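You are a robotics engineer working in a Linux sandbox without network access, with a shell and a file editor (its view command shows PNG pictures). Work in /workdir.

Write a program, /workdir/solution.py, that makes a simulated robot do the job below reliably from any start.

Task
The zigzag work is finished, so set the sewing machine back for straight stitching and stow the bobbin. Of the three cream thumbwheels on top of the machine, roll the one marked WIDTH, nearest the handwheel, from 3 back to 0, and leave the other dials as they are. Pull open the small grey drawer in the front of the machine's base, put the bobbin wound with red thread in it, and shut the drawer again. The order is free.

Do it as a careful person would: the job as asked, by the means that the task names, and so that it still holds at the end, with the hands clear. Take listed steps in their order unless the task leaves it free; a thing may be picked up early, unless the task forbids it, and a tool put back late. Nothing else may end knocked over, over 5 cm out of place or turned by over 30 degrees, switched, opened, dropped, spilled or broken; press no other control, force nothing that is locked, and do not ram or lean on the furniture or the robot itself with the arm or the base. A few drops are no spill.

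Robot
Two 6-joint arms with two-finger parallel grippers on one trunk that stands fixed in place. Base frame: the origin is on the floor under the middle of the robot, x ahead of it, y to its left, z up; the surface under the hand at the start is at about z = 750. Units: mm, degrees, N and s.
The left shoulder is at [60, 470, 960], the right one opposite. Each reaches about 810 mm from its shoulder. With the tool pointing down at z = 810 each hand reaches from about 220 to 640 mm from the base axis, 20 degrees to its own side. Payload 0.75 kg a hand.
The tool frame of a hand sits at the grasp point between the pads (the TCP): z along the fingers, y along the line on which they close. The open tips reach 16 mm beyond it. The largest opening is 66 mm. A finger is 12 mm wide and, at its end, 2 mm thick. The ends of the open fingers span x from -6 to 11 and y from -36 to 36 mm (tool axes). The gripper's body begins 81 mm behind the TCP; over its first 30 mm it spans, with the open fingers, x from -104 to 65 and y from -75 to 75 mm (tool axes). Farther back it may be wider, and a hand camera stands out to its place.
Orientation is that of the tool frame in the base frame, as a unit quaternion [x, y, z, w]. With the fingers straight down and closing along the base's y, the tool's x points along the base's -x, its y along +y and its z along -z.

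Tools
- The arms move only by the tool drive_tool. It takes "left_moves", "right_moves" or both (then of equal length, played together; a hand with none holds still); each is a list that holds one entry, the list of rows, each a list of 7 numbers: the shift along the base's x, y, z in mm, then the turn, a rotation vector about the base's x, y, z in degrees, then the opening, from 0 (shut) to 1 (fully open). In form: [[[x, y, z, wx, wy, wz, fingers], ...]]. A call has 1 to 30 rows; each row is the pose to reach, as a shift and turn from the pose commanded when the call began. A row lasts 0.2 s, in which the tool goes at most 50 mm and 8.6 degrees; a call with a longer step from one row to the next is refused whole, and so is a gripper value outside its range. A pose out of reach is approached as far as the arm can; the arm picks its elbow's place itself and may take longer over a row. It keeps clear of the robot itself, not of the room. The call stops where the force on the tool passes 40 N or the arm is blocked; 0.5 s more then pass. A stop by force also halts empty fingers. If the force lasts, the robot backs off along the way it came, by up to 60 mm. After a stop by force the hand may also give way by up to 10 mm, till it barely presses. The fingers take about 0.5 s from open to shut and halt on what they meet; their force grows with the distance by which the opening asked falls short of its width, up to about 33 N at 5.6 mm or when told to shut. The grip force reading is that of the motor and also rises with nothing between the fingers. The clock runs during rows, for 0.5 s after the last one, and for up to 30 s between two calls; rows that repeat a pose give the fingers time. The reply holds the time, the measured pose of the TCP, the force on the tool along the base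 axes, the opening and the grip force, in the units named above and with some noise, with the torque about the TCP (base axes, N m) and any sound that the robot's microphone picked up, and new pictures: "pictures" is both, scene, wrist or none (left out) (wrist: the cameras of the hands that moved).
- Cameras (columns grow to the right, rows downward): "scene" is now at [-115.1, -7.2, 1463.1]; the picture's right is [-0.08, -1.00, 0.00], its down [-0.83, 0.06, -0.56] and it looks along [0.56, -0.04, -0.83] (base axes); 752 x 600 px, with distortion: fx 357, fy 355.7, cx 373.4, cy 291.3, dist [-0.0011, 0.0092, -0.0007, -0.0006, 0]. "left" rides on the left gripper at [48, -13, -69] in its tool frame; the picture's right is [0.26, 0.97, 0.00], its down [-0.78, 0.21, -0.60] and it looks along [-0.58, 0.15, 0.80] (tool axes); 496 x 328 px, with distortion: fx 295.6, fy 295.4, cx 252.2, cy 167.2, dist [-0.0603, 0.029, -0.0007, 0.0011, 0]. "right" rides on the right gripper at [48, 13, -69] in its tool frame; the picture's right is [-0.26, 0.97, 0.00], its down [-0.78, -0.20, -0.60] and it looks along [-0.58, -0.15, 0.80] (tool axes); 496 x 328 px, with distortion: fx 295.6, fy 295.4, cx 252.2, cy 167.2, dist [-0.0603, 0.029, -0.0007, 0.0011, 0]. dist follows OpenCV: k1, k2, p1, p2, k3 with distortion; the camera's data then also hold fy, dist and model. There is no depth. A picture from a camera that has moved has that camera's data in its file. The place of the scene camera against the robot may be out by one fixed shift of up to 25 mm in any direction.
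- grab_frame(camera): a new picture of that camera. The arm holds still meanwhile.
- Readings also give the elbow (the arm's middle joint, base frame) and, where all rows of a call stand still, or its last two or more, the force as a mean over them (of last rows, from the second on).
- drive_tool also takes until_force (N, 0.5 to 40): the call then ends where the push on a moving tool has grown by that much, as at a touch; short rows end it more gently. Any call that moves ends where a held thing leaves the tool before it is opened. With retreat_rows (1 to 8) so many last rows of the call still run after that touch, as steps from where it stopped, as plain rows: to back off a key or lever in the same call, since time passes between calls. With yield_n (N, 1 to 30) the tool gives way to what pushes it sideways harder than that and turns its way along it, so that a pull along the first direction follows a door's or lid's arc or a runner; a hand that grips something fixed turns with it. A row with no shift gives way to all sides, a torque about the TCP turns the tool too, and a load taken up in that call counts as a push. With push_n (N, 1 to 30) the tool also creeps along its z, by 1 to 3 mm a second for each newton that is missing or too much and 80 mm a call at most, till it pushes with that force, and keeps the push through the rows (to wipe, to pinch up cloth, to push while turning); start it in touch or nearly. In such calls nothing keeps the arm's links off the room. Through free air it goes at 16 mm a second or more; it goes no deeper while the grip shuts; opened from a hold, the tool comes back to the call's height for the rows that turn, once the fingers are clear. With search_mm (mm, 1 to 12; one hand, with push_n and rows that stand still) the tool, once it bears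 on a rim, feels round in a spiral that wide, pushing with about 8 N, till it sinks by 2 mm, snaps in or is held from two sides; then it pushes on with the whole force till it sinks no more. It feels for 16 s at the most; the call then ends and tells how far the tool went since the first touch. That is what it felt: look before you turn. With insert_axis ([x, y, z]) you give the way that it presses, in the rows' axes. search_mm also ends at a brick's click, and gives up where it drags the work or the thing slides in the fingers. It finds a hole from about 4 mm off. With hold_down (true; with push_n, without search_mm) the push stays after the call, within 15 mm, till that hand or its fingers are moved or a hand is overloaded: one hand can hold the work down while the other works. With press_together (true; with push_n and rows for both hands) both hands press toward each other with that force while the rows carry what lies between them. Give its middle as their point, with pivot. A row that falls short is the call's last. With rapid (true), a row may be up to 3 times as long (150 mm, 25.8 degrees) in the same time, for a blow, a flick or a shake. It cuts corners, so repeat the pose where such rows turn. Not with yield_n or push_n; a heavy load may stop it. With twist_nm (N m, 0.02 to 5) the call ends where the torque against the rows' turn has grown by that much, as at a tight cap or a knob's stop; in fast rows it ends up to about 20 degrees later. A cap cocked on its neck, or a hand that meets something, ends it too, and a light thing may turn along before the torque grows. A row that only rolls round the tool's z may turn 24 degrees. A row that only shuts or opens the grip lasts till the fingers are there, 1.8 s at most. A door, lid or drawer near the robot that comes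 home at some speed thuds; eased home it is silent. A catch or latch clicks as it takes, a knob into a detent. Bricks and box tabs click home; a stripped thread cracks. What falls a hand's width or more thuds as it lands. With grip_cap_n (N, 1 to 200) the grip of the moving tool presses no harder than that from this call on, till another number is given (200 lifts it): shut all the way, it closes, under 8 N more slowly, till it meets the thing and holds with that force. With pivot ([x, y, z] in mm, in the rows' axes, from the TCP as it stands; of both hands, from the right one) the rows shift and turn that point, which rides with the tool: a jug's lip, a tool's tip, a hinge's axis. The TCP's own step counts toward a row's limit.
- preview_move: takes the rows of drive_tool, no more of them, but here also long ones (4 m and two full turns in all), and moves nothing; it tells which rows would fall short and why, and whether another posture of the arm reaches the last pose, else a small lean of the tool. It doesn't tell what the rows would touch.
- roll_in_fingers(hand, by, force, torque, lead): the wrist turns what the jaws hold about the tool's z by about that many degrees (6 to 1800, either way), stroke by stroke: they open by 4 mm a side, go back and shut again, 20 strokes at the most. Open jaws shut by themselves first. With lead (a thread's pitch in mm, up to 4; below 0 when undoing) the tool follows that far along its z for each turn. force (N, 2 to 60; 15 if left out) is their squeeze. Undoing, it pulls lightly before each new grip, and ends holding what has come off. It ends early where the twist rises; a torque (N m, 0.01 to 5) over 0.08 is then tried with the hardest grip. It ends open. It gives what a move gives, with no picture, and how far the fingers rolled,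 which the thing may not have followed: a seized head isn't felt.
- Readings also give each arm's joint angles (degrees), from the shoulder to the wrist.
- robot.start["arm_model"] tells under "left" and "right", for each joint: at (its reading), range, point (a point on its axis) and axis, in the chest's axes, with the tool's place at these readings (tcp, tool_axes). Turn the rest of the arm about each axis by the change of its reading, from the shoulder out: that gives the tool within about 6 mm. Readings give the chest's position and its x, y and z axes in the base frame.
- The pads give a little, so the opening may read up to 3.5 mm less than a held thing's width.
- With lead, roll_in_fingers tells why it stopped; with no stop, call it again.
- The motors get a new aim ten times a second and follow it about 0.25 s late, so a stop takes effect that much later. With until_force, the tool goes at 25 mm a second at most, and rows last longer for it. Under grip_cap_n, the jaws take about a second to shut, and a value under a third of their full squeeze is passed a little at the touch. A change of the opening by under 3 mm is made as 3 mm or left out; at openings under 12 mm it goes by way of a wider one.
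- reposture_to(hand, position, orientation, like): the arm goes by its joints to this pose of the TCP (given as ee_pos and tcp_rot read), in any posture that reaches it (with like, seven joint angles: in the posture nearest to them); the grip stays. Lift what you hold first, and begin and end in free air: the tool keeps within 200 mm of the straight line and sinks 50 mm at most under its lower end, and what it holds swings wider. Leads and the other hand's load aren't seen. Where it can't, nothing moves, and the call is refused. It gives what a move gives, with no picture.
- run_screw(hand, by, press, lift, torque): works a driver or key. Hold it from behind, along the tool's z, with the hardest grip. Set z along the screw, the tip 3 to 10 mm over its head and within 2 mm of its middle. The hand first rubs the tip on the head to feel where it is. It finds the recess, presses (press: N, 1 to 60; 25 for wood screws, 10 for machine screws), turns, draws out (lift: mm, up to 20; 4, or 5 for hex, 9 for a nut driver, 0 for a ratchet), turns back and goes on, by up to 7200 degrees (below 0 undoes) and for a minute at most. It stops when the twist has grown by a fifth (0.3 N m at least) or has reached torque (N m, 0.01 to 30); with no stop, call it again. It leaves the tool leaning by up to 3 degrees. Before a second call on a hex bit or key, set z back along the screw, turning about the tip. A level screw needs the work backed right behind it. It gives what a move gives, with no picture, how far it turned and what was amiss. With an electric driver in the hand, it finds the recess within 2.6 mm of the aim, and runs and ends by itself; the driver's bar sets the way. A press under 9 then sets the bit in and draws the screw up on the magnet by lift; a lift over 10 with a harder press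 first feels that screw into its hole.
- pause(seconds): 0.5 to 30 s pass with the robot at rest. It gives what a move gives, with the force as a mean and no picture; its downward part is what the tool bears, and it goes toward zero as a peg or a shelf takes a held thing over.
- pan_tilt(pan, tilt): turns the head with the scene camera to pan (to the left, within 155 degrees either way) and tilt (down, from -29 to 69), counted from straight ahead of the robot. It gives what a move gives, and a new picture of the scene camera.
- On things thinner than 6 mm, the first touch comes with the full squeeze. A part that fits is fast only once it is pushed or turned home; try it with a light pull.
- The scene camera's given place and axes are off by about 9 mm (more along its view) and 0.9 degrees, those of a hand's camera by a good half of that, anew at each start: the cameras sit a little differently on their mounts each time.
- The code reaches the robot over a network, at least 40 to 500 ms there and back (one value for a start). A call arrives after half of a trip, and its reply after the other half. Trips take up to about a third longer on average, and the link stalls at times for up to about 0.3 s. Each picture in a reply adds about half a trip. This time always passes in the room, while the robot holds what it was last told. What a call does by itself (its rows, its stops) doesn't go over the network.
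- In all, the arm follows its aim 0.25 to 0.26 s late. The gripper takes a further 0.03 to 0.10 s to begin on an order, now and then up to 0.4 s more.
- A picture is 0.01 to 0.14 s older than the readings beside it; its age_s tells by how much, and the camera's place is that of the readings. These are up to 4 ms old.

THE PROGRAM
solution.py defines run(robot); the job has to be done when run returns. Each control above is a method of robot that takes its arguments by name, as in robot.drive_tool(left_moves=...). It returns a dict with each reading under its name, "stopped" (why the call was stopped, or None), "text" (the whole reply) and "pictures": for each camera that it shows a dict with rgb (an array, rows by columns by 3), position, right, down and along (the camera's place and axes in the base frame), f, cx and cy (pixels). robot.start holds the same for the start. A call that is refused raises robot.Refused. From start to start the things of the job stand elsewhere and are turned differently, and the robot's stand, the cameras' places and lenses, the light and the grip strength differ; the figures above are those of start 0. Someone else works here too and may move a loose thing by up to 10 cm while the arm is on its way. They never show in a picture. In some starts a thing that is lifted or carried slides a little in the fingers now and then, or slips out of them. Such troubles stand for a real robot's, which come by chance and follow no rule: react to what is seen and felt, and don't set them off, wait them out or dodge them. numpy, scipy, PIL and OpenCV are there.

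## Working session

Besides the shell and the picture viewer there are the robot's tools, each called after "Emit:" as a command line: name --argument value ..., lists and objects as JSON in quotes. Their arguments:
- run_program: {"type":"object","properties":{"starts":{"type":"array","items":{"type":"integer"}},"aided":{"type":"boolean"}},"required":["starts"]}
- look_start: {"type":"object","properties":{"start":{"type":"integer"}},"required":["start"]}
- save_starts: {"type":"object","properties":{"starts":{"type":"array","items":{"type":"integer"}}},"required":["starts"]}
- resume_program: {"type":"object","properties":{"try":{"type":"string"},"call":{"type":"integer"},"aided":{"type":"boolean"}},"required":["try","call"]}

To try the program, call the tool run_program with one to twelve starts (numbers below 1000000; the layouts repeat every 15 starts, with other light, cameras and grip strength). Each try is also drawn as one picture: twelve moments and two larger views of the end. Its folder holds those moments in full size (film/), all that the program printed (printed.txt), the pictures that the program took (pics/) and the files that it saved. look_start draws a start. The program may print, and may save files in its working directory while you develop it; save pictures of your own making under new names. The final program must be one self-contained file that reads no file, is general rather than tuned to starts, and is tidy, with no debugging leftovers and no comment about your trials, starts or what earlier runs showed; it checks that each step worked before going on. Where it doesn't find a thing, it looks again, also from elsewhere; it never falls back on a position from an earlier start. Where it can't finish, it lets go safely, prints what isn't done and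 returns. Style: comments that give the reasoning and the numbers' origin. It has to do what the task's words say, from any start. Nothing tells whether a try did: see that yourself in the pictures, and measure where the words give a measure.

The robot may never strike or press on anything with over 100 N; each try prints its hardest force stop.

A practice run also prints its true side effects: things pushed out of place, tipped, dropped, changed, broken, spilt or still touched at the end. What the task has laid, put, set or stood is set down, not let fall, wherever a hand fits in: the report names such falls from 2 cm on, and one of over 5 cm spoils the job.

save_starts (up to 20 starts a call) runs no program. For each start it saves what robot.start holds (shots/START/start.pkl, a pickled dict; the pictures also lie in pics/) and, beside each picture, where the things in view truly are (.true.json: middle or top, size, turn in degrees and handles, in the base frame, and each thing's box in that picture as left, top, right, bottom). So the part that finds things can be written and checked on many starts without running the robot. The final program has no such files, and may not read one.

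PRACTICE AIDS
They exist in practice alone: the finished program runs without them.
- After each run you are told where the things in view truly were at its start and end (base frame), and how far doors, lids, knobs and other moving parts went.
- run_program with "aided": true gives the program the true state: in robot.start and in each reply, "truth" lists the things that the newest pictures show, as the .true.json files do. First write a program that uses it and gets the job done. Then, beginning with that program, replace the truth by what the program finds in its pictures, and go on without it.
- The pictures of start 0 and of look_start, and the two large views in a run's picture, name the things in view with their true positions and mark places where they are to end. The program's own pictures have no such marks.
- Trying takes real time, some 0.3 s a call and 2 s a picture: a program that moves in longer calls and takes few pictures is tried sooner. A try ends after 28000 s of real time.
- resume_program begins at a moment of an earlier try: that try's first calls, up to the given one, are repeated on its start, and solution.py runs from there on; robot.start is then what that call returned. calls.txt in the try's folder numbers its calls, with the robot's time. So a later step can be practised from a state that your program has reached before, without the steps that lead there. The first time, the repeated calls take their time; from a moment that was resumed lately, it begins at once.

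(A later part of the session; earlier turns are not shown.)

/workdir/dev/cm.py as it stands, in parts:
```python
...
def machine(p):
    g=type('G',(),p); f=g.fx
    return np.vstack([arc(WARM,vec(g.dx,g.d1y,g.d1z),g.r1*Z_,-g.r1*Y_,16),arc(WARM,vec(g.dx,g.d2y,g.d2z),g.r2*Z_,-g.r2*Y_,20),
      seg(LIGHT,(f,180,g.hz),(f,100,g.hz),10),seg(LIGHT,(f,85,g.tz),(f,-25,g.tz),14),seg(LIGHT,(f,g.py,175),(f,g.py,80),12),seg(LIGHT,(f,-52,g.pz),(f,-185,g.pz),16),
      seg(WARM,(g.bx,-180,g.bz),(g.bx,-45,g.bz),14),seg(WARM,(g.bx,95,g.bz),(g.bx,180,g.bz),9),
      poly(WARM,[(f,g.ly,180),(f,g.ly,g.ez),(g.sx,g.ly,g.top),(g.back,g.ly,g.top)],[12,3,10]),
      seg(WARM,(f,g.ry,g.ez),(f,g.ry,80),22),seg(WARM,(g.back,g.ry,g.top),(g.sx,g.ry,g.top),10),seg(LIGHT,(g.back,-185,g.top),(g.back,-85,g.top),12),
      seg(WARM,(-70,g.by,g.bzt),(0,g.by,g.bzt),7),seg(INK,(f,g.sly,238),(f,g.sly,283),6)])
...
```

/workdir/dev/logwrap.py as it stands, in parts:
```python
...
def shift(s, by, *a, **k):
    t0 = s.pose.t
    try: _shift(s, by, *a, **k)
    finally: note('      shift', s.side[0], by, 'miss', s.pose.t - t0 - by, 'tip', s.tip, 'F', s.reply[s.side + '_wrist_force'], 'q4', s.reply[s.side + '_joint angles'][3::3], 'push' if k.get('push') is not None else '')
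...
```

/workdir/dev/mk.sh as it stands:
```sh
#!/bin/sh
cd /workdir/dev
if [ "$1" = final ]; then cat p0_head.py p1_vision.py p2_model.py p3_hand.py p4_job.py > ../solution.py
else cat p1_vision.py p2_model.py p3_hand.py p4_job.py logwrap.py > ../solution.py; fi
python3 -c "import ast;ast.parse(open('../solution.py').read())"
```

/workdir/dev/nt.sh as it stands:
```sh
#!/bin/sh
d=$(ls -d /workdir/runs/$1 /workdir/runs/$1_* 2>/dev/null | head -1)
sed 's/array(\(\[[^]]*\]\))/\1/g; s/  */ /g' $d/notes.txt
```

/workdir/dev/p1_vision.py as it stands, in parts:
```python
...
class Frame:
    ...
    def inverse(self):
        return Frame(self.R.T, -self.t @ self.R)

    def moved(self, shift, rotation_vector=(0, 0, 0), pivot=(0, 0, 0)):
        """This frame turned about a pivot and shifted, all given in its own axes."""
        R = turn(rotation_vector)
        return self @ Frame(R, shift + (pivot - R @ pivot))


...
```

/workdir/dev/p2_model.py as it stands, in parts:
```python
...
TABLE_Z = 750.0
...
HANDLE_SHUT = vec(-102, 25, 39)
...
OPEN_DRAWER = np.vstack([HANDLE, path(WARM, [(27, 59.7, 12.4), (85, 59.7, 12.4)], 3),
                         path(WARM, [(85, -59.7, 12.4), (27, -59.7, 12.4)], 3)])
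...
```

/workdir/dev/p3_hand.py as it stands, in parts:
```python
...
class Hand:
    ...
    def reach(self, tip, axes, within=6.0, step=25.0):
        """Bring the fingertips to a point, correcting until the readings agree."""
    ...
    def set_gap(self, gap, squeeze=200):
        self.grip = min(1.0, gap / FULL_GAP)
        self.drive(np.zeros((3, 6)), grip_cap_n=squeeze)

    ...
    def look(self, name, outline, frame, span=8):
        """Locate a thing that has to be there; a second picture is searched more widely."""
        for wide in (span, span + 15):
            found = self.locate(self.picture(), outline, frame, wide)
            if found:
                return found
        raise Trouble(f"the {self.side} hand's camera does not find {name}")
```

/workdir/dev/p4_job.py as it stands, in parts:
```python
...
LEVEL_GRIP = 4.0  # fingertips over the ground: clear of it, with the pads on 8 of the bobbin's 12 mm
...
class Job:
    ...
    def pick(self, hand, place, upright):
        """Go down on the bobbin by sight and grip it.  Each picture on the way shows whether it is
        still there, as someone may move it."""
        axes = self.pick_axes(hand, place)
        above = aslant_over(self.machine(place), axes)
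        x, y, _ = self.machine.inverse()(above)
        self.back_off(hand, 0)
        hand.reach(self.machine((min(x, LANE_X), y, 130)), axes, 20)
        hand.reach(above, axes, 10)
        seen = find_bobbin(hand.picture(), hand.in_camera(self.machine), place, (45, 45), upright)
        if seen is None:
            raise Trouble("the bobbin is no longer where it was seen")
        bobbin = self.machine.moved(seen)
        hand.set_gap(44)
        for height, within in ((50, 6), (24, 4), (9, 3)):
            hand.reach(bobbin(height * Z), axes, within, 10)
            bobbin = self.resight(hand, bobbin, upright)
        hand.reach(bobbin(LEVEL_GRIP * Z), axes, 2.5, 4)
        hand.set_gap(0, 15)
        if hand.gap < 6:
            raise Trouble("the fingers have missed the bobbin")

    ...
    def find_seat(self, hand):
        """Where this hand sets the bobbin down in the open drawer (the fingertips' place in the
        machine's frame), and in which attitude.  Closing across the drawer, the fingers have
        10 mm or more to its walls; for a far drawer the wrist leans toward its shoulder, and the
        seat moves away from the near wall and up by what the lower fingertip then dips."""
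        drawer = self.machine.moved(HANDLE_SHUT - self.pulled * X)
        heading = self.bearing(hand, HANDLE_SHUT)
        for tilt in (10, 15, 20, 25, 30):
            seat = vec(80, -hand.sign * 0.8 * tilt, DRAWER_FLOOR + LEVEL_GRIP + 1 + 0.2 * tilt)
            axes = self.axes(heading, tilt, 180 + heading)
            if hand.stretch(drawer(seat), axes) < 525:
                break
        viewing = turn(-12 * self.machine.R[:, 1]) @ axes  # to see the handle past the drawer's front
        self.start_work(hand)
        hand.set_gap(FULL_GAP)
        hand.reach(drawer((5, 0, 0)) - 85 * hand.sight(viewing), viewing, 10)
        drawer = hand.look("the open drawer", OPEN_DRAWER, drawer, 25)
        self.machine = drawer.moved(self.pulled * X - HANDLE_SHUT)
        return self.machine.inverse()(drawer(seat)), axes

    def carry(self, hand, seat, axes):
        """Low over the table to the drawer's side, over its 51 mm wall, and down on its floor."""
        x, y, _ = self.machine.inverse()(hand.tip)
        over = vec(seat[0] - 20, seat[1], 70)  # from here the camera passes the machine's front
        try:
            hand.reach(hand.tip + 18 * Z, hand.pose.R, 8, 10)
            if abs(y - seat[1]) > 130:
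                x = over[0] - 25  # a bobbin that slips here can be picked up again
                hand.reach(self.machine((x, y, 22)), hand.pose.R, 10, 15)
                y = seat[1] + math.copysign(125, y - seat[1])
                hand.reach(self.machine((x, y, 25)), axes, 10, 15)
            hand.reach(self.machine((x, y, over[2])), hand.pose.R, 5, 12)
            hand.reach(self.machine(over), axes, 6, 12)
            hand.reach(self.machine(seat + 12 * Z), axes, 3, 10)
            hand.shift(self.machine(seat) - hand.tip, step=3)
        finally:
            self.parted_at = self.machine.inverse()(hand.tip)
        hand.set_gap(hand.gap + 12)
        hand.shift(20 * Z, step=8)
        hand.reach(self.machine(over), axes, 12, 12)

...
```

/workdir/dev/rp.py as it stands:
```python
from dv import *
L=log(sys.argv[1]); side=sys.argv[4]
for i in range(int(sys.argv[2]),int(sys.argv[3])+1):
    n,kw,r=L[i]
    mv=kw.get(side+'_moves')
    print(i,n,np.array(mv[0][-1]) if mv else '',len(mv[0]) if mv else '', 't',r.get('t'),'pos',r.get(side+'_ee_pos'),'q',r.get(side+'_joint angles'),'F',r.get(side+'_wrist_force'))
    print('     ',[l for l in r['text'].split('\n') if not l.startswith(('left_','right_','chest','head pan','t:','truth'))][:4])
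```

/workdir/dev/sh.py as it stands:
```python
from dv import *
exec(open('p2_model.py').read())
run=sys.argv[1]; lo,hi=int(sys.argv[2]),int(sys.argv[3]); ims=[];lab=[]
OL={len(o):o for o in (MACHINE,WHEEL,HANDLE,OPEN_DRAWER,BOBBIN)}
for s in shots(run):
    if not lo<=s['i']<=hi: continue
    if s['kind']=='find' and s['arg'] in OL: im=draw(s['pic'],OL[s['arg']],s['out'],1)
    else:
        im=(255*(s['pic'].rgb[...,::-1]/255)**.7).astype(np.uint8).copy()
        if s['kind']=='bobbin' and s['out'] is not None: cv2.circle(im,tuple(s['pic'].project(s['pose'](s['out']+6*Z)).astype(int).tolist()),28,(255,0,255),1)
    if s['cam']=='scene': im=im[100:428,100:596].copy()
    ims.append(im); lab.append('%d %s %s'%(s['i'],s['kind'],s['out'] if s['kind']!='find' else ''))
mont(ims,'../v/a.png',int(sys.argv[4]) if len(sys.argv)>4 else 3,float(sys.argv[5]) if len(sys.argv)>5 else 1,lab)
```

View /workdir/runs/015_start8/film.png

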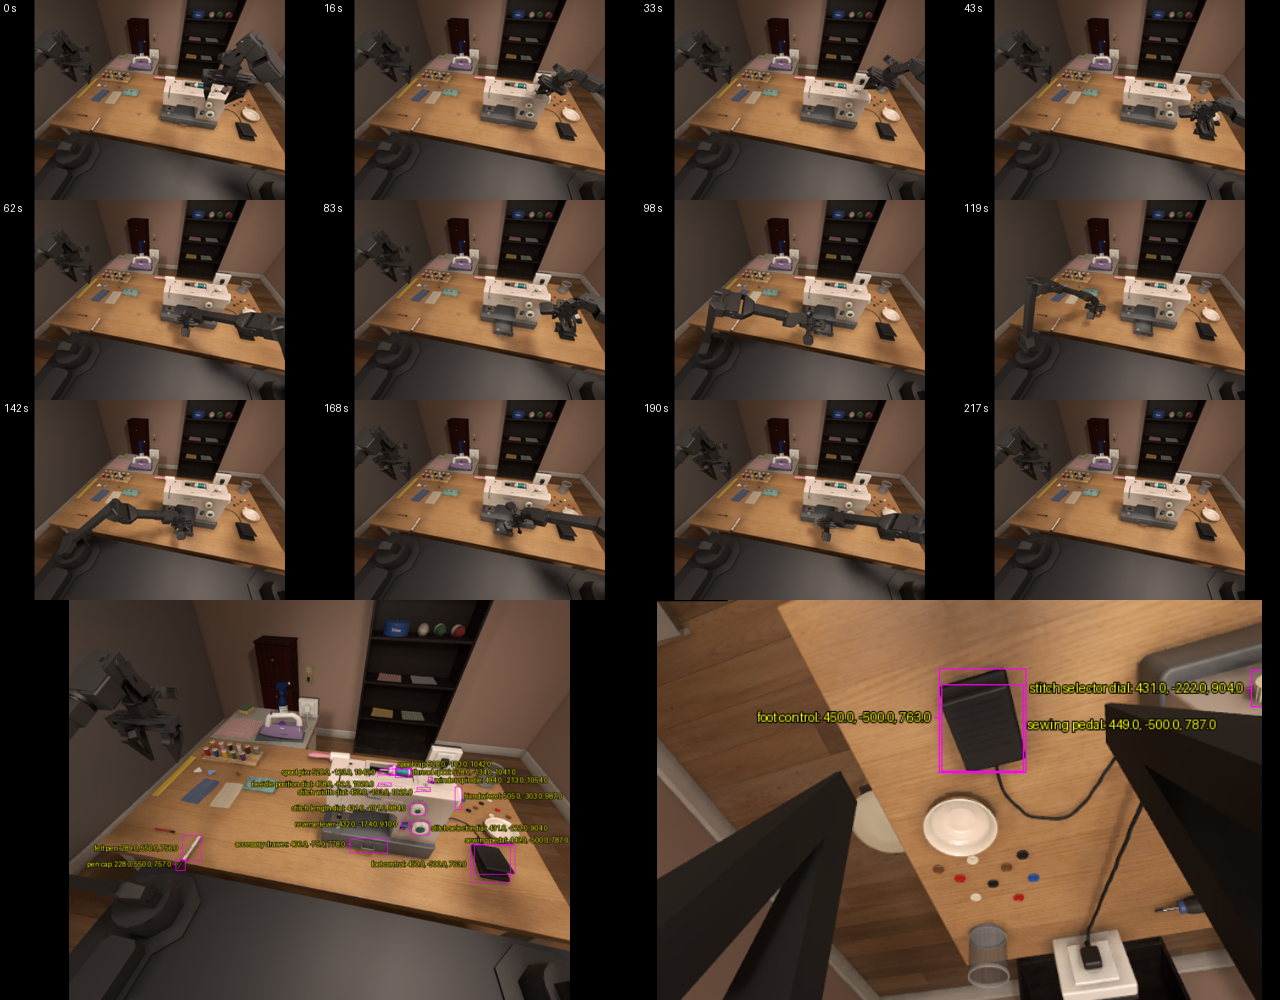

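```bash
cd /workdir/dev; python3 rp.py 015_start8 67 73 left | cut -c1-260; for s in 14 1 4; do echo; ./nt.sh 015_start$s | grep -v -e " reach " -e "  find " | grep -B3 -A22 find_seat | grep -e locate | cut -c1-150;  ./nt.sh 015_start$s | grep -v -e " reach " | grep -B7 "== carry" | cut -c1-170; done; python3 sh.py 015_start8 48 80 3 1.2
```

```text
67 drive_tool [  22.  -122.9  -17.4    1.2    0.7   -0.2    0. ] 14 t 137.0 pos [365.0, -89.9, 825.5] q [62.0, 47.0, 0.0, 67.8, -3.5, 33.5, -113.6] F [-10.1, 18.7, 2.5]
      ["left joints allow a turn about the tool's z of: [60.0, -290.0]"]
68 drive_tool [ 20.9  -1.5 -26.5  -0.    0.    0.1   0. ] 7 t 138.9 pos [384.1, -91.0, 799.2] q [60.3, 51.9, 0.0, 63.4, -1.9, 33.2, -116.5] F [-9.1, 14.8, 5.1]
      ["left joints allow a turn about the tool's z of: [60.0, -290.0]"]
69 drive_tool [  1.7  -1.6 -10.9  -0.1  -0.1   0.    0. ] 8 t 141.7 pos [387.0, -96.0, 793.4] q [60.2, 53.3, 0.0, 62.2, -1.4, 32.3, -116.9] F [-2.7, 4.4, 7.3]
      ["left joints allow a turn about the tool's z of: [60.0, -290.0]"]
70 drive_tool [0.  0.  0.  0.  0.  0.  0.5] 3 t 143.4 pos [386.7, -97.4, 795.2] q [60.3, 53.3, 0.0, 61.9, -1.3, 32.4, -116.9] F [-0.4, -1.3, 1.1]
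      ["left joints allow a turn about the tool's z of: [60.0, -290.0]"]
71 drive_tool [ 0.4 -4.9 35.2 -1.3 -0.7 -0.2  0.5] 6 t 145.2 pos [385.3, -93.8, 795.2] q [60.2, 53.2, 0.0, 61.6, -1.4, 34.3, -117.0] F [5.2, -8.1, -8.3]
      ["left joints allow a turn about the tool's z of: [60.0, -290.0]"]
72 drive_tool [-20.9   3.7  28.8   0.2   0.2  -0.    0.5] 7 t 147.2 pos [368.0, -93.5, 826.7] q [61.8, 48.0, 0.0, 65.4, -2.7, 35.3, -114.6] F [12.8, -21.0, -6.8]
      ["left joints allow a turn about the tool's z of: [60.0, -290.0]"]
73 drive_tool [-13.6  21.8  42.9  -0.    0.    0.    0.5] 6 t 148.9 pos [356.1, -75.5, 872.4] q [62.0, 39.7, 0.0, 71.8, -2.8, 37.1, -114.3] F [11.0, -19.1, -5.8]
      ["left joints allow a turn about the tool's z of: [60.0, -290.0]"]

 44 locate l ([259.4, 73.3, 786.5], [-0.3, -1.5, -1.6], 'tip', [28.6, 24. , 77.5], 'skew', [-0.2, -0.6, 1. ]) dial=0.1 awer=87.7 bob=[391.0, 367.0, 75
 50 locate l ([393.3, 367.2, 752.1], [1.9, 2. , 4.6], 'tip', [-0.9, -1.1, 46.3], 'skew', [-0.2, -0.6, 1. ]) dial=0.1 awer=87.7 bob=[391.0, 367.0, 756.
 52 locate l ([391.3, 366.8, 748. ], [-2. , -0.4, -4.1], 'tip', [ 1.8, -0.4, 30.5], 'skew', [-0.2, -0.6, 1. ]) dial=0.1 awer=87.7 bob=[391.0, 367.0, 7
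 54 locate l ([391.5, 367.7, 749.4], [0.2, 0.9, 1.4], 'tip', [ 0.1, -0.5, 7.6], 'skew', [-0.2, -0.6, 1. ]) dial=0.1 awer=87.7 bob=[391.0, 367.0, 756.0
 60 shift l [ 1.9 -2.4 47.1] miss [-1. -0.5 -2.6] tip [291.9 190.2 814.8] F [-1.2, 1.8, -10.0] q4 [124.3, -131.6] 
 61 shift l [ 27.5 -124.3 2.7] miss [ 1.6 0.7 -1. ] tip [321.1 66.7 816.6] F [-8.5, 15.2, 1.2] q4 [95.4, -122.4] 
 62 shift l [ 18.3 -0.5 -30. ] miss [-1.5 1. 0. ] tip [337.9 67.3 786.5] F [-9.4, 13.8, 3.1] q4 [93.7, -124.4] 
 63 shift l [ 1.5 -1.1 -12. ] miss [1.2 0.5 0.3] tip [340.6 66.7 774.8] F [-8.9, 12.7, 4.3] q4 [93.2, -124.5] 
 64 gap (31.1,) 31.0 0.0
 65 shift l [ 0. 0. 20.] miss [ -0.1 -0.1 -10. ] tip [341. 66.4 784.8] F [-1.9, 2.5, -9.3] q4 [92.4, -124.4] 
 66 shift l [-21.6 -0.4 32.7] miss [ 3. -2. 3.] tip [322.5 63.9 820.5] F [10.2, -14.7, -6.0] q4 [94.0, -122.1] 
 66 == carry None pulled 88.2 t 131.5

 45 locate l ([307.1, 30. , 782.6], [-2.4, 1.9, -4.9], 'tip', [31. , 21.3, 84.7], 'skew', [ 1.9, -0.7, -3.3]) dial=0.4 awer=90.5 bob=[435.0, 315.0, 75
 51 locate l ([437.1, 318.6, 751.7], [5.5, 2.3, 8.1], 'tip', [-3.6, -0.7, 41.2], 'skew', [ 1.9, -0.7, -3.3]) dial=0.4 awer=90.5 bob=[435.0, 315.0, 756
 53 locate l ([435.3, 317.7, 747.1], [-1.8, -1. , -4.6], 'tip', [ 0.6, 0.1, 31.3], 'skew', [ 1.9, -0.7, -3.3]) dial=0.4 awer=90.5 bob=[435.0, 315.0, 7
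 56 locate l ([436.3, 318.2, 749.1], [1. , 0.5, 2. ], 'tip', [-0.7, -0.5, 5.8], 'skew', [ 1.9, -0.7, -3.3]) dial=0.4 awer=90.5 bob=[435.0, 315.0, 756.
 62 shift l [ 0. -0.4 6.2] miss [-0.1 0.2 0.1] tip [340.5 147.7 813.7] F [-0.4, 1.6, -9.6] q4 [111.1, -128.8] 
 63 shift l [ 26.7 -124.9 -0.1] miss [0.9 1.2 0.9] tip [368.1 23.9 814.5] F [-9.7, 16.9, 0.8] q4 [79.0, -120.2] 
 64 shift l [ 19.1 -0.9 -31.9] miss [-0.4 1.3 -0.3] tip [386.8 24.5 782.3] F [-11.0, 14.1, 4.0] q4 [76.0, -122.1] 
 65 shift l [ 0.4 -1.4 -11.7] miss [ 1.1 -1. 4.8] tip [388.4 22. 775.4] F [-9.8, 15.5, 8.1] q4 [75.6, -122.0] 
 66 gap (30.8,) 30.8 0.0
 67 shift l [ 0. 0. 20.] miss [-0.3 0. -7.9] tip [388.7 21.1 785.2] F [-0.9, 1.5, -8.6] q4 [74.4, -122.0] 
 68 shift l [-21.5 1.7 28.4] miss [ 1.3 -2.8 3.4] tip [368.6 19.9 817. ] F [12.4, -16.4, -6.4] q4 [77.6, -119.9] 
 68 == carry None pulled 90.6 t 144.6

 45 locate l ([311.4, 31.1, 783.5], [-3.5, 3.4, -6. ], 'tip', [35.8, 15.8, 84.3], 'skew', [ 0.4, 0.4, -2.7]) dial=0.0 awer=90.2 bob=[455.0, 368.0, 756
 52 locate l ([455.6, 371.2, 749.7], [5.8, 3.1, 5.2], 'tip', [-4.4, -2.7, 44.5], 'skew', [ 0.4, 0.4, -2.7]) dial=0.0 awer=90.2 bob=[455.0, 368.0, 756.
 54 locate l ([455.9, 370. , 749.1], [ 0.2, -1.2, -0.6], 'tip', [-0.9, -0. , 27.8], 'skew', [ 0.4, 0.4, -2.7]) dial=0.0 awer=90.2 bob=[455.0, 368.0, 7
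 56 locate l ([455.9, 368.7, 748. ], [ 0. , -1.2, -1.1], 'tip', [ 0.7, 0.8, 12.6], 'skew', [ 0.4, 0.4, -2.7]) dial=0.0 awer=90.2 bob=[455.0, 368.0, 75
 62 shift l [-1. -3. 46.8] miss [ 0. -0.2 -3.7] tip [344.5 148.5 810.7] F [-1.6, 1.8, -9.3] q4 [110.1, -127.3] 
 63 shift l [ 27.1 -124.4 3.8] miss [-1.3 -0.2 0.8] tip [370.3 23.8 815.3] F [-10.0, 16.6, 0.1] q4 [77.5, -119.7] 
 64 shift l [ 21.2 0.6 -31.8] miss [-1.5 0.6 -1. ] tip [390. 25.1 782.5] F [-11.8, 14.4, 2.7] q4 [74.6, -121.7] 
 65 shift l [ 1.6 -0.7 -11. ] miss [ 0.4 -0.2 0.6] tip [392. 24.2 772.1] F [-10.5, 13.1, 4.9] q4 [74.1, -121.8] 
 66 gap (31.2,) 31.2 0.0
 67 shift l [ 0. 0. 20.] miss [-0.3 2.2 -7.7] tip [392.3 25.6 784.3] F [0.0, 0.9, -8.2] q4 [73.6, -121.5] 
 68 shift l [-20.7 -1.6 30.1] miss [ 0.9 -2.4 1.4] tip [372.5 21.6 815.9] F [6.2, -8.9, -6.3] q4 [75.5, -119.4] 
 68 == carry None pulled 88.2 t 139.6
```

View /workdir/v/a.png

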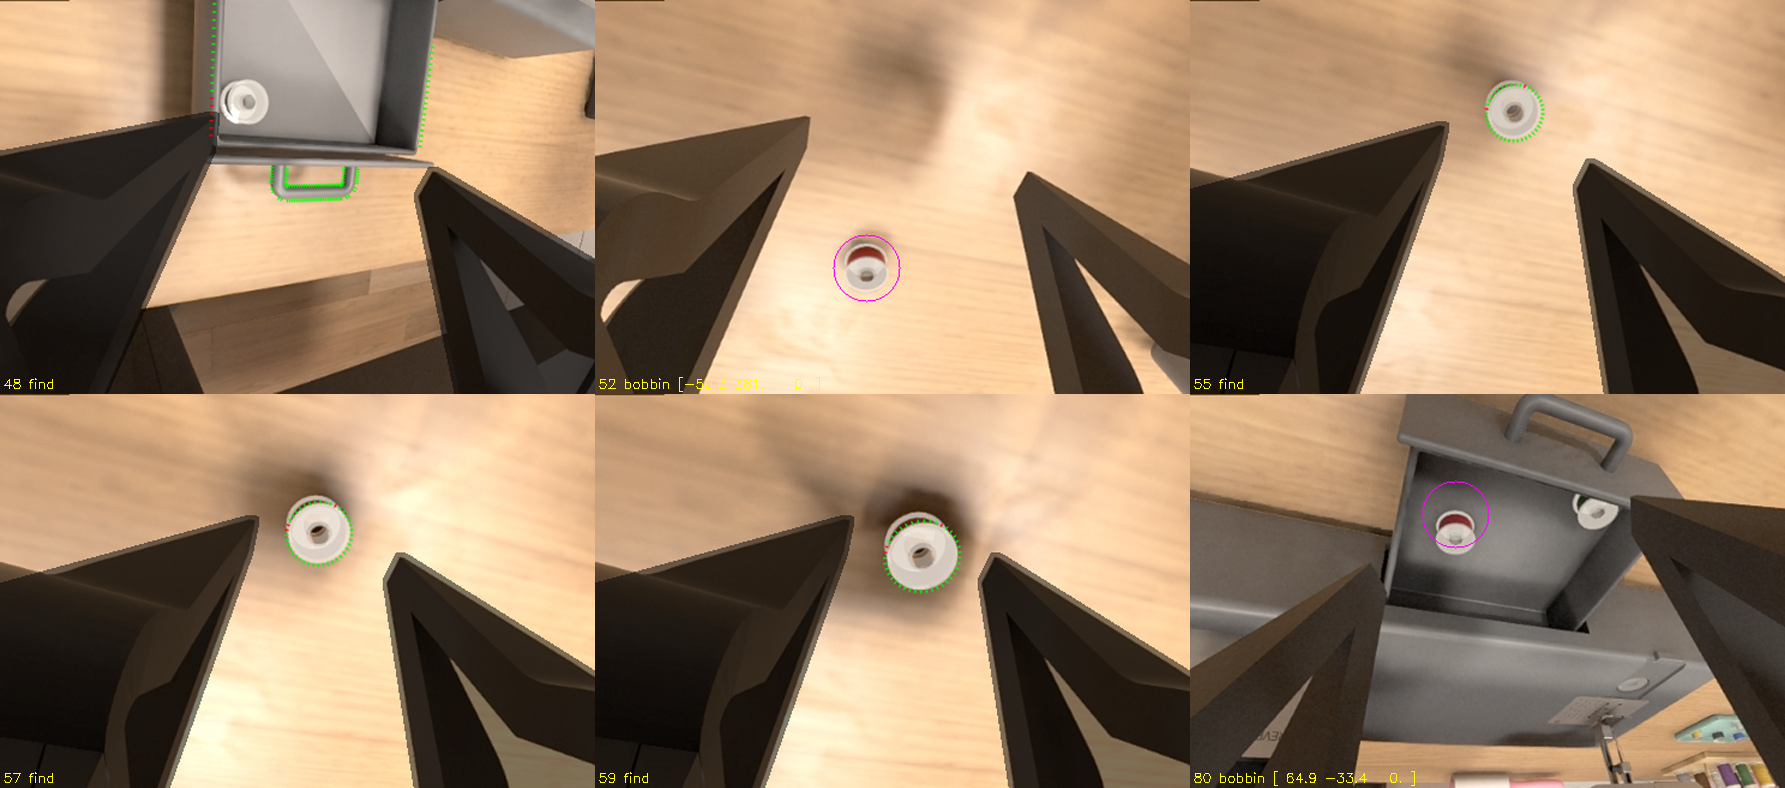

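```bash
cd /workdir/dev; python3 - <<'EOF'
s=open('p4_job.py').read()
s=s.replace('''        drawer = hand.look("the open drawer", OPEN_DRAWER, drawer, 25)
        self.machine = drawer.moved(self.pulled * X - HANDLE_SHUT)
        return self.machine.inverse()(drawer(seat)), axes
''','''        drawer = hand.look("the open drawer", OPEN_DRAWER, drawer, 25)
        self.machine = drawer.moved(self.pulled * X - HANDLE_SHUT)
        self.machine.t[2] = TABLE_Z  # from this far the picture tells the height less well
        return HANDLE_SHUT - self.pulled * X + seat, axes
''')
s=s.replace('''        hand.reach(bobbin(LEVEL_GRIP * Z), axes, 2.5, 4)
        hand.set_gap(0, 15)
''','''        self.machine.t[2] = bobbin.t[2]  # the table's height in this hand's readings
        hand.reach(bobbin(LEVEL_GRIP * Z), axes, 2.5, 4)
        hand.set_gap(0, 15)
''')
s=s.replace('''        hand.shift(20 * Z, step=8)
''','''        hand.reach(hand.tip + 30 * Z, axes, 14, 8)
''')
open('p4_job.py','w').write(s)
EOF
./mk.sh
cat > sm.sh <<'EOF'
#!/bin/sh
# summary of a batch
for d in /workdir/runs/$1_*; do r=$(basename $d); echo "--- $r $(cat $d/printed.txt | tr '\n' ' ' | cut -c1-300)"; ./nt.sh $r | grep -e TROUBLE -e '!!' -e 'find_bobbin' -e wheel_angle -e 'locate . None' | grep -v 'joints allow' | sed 's/((-20, 50), (220, 600))/head/; s/((68, 0), (40, 52), False)/drawer/; s/(\[[^]]*\], (45, 45), /hand /' | cut -c1-170; done
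EOF
chmod +x sm.sh
```

```text
(no output)
```

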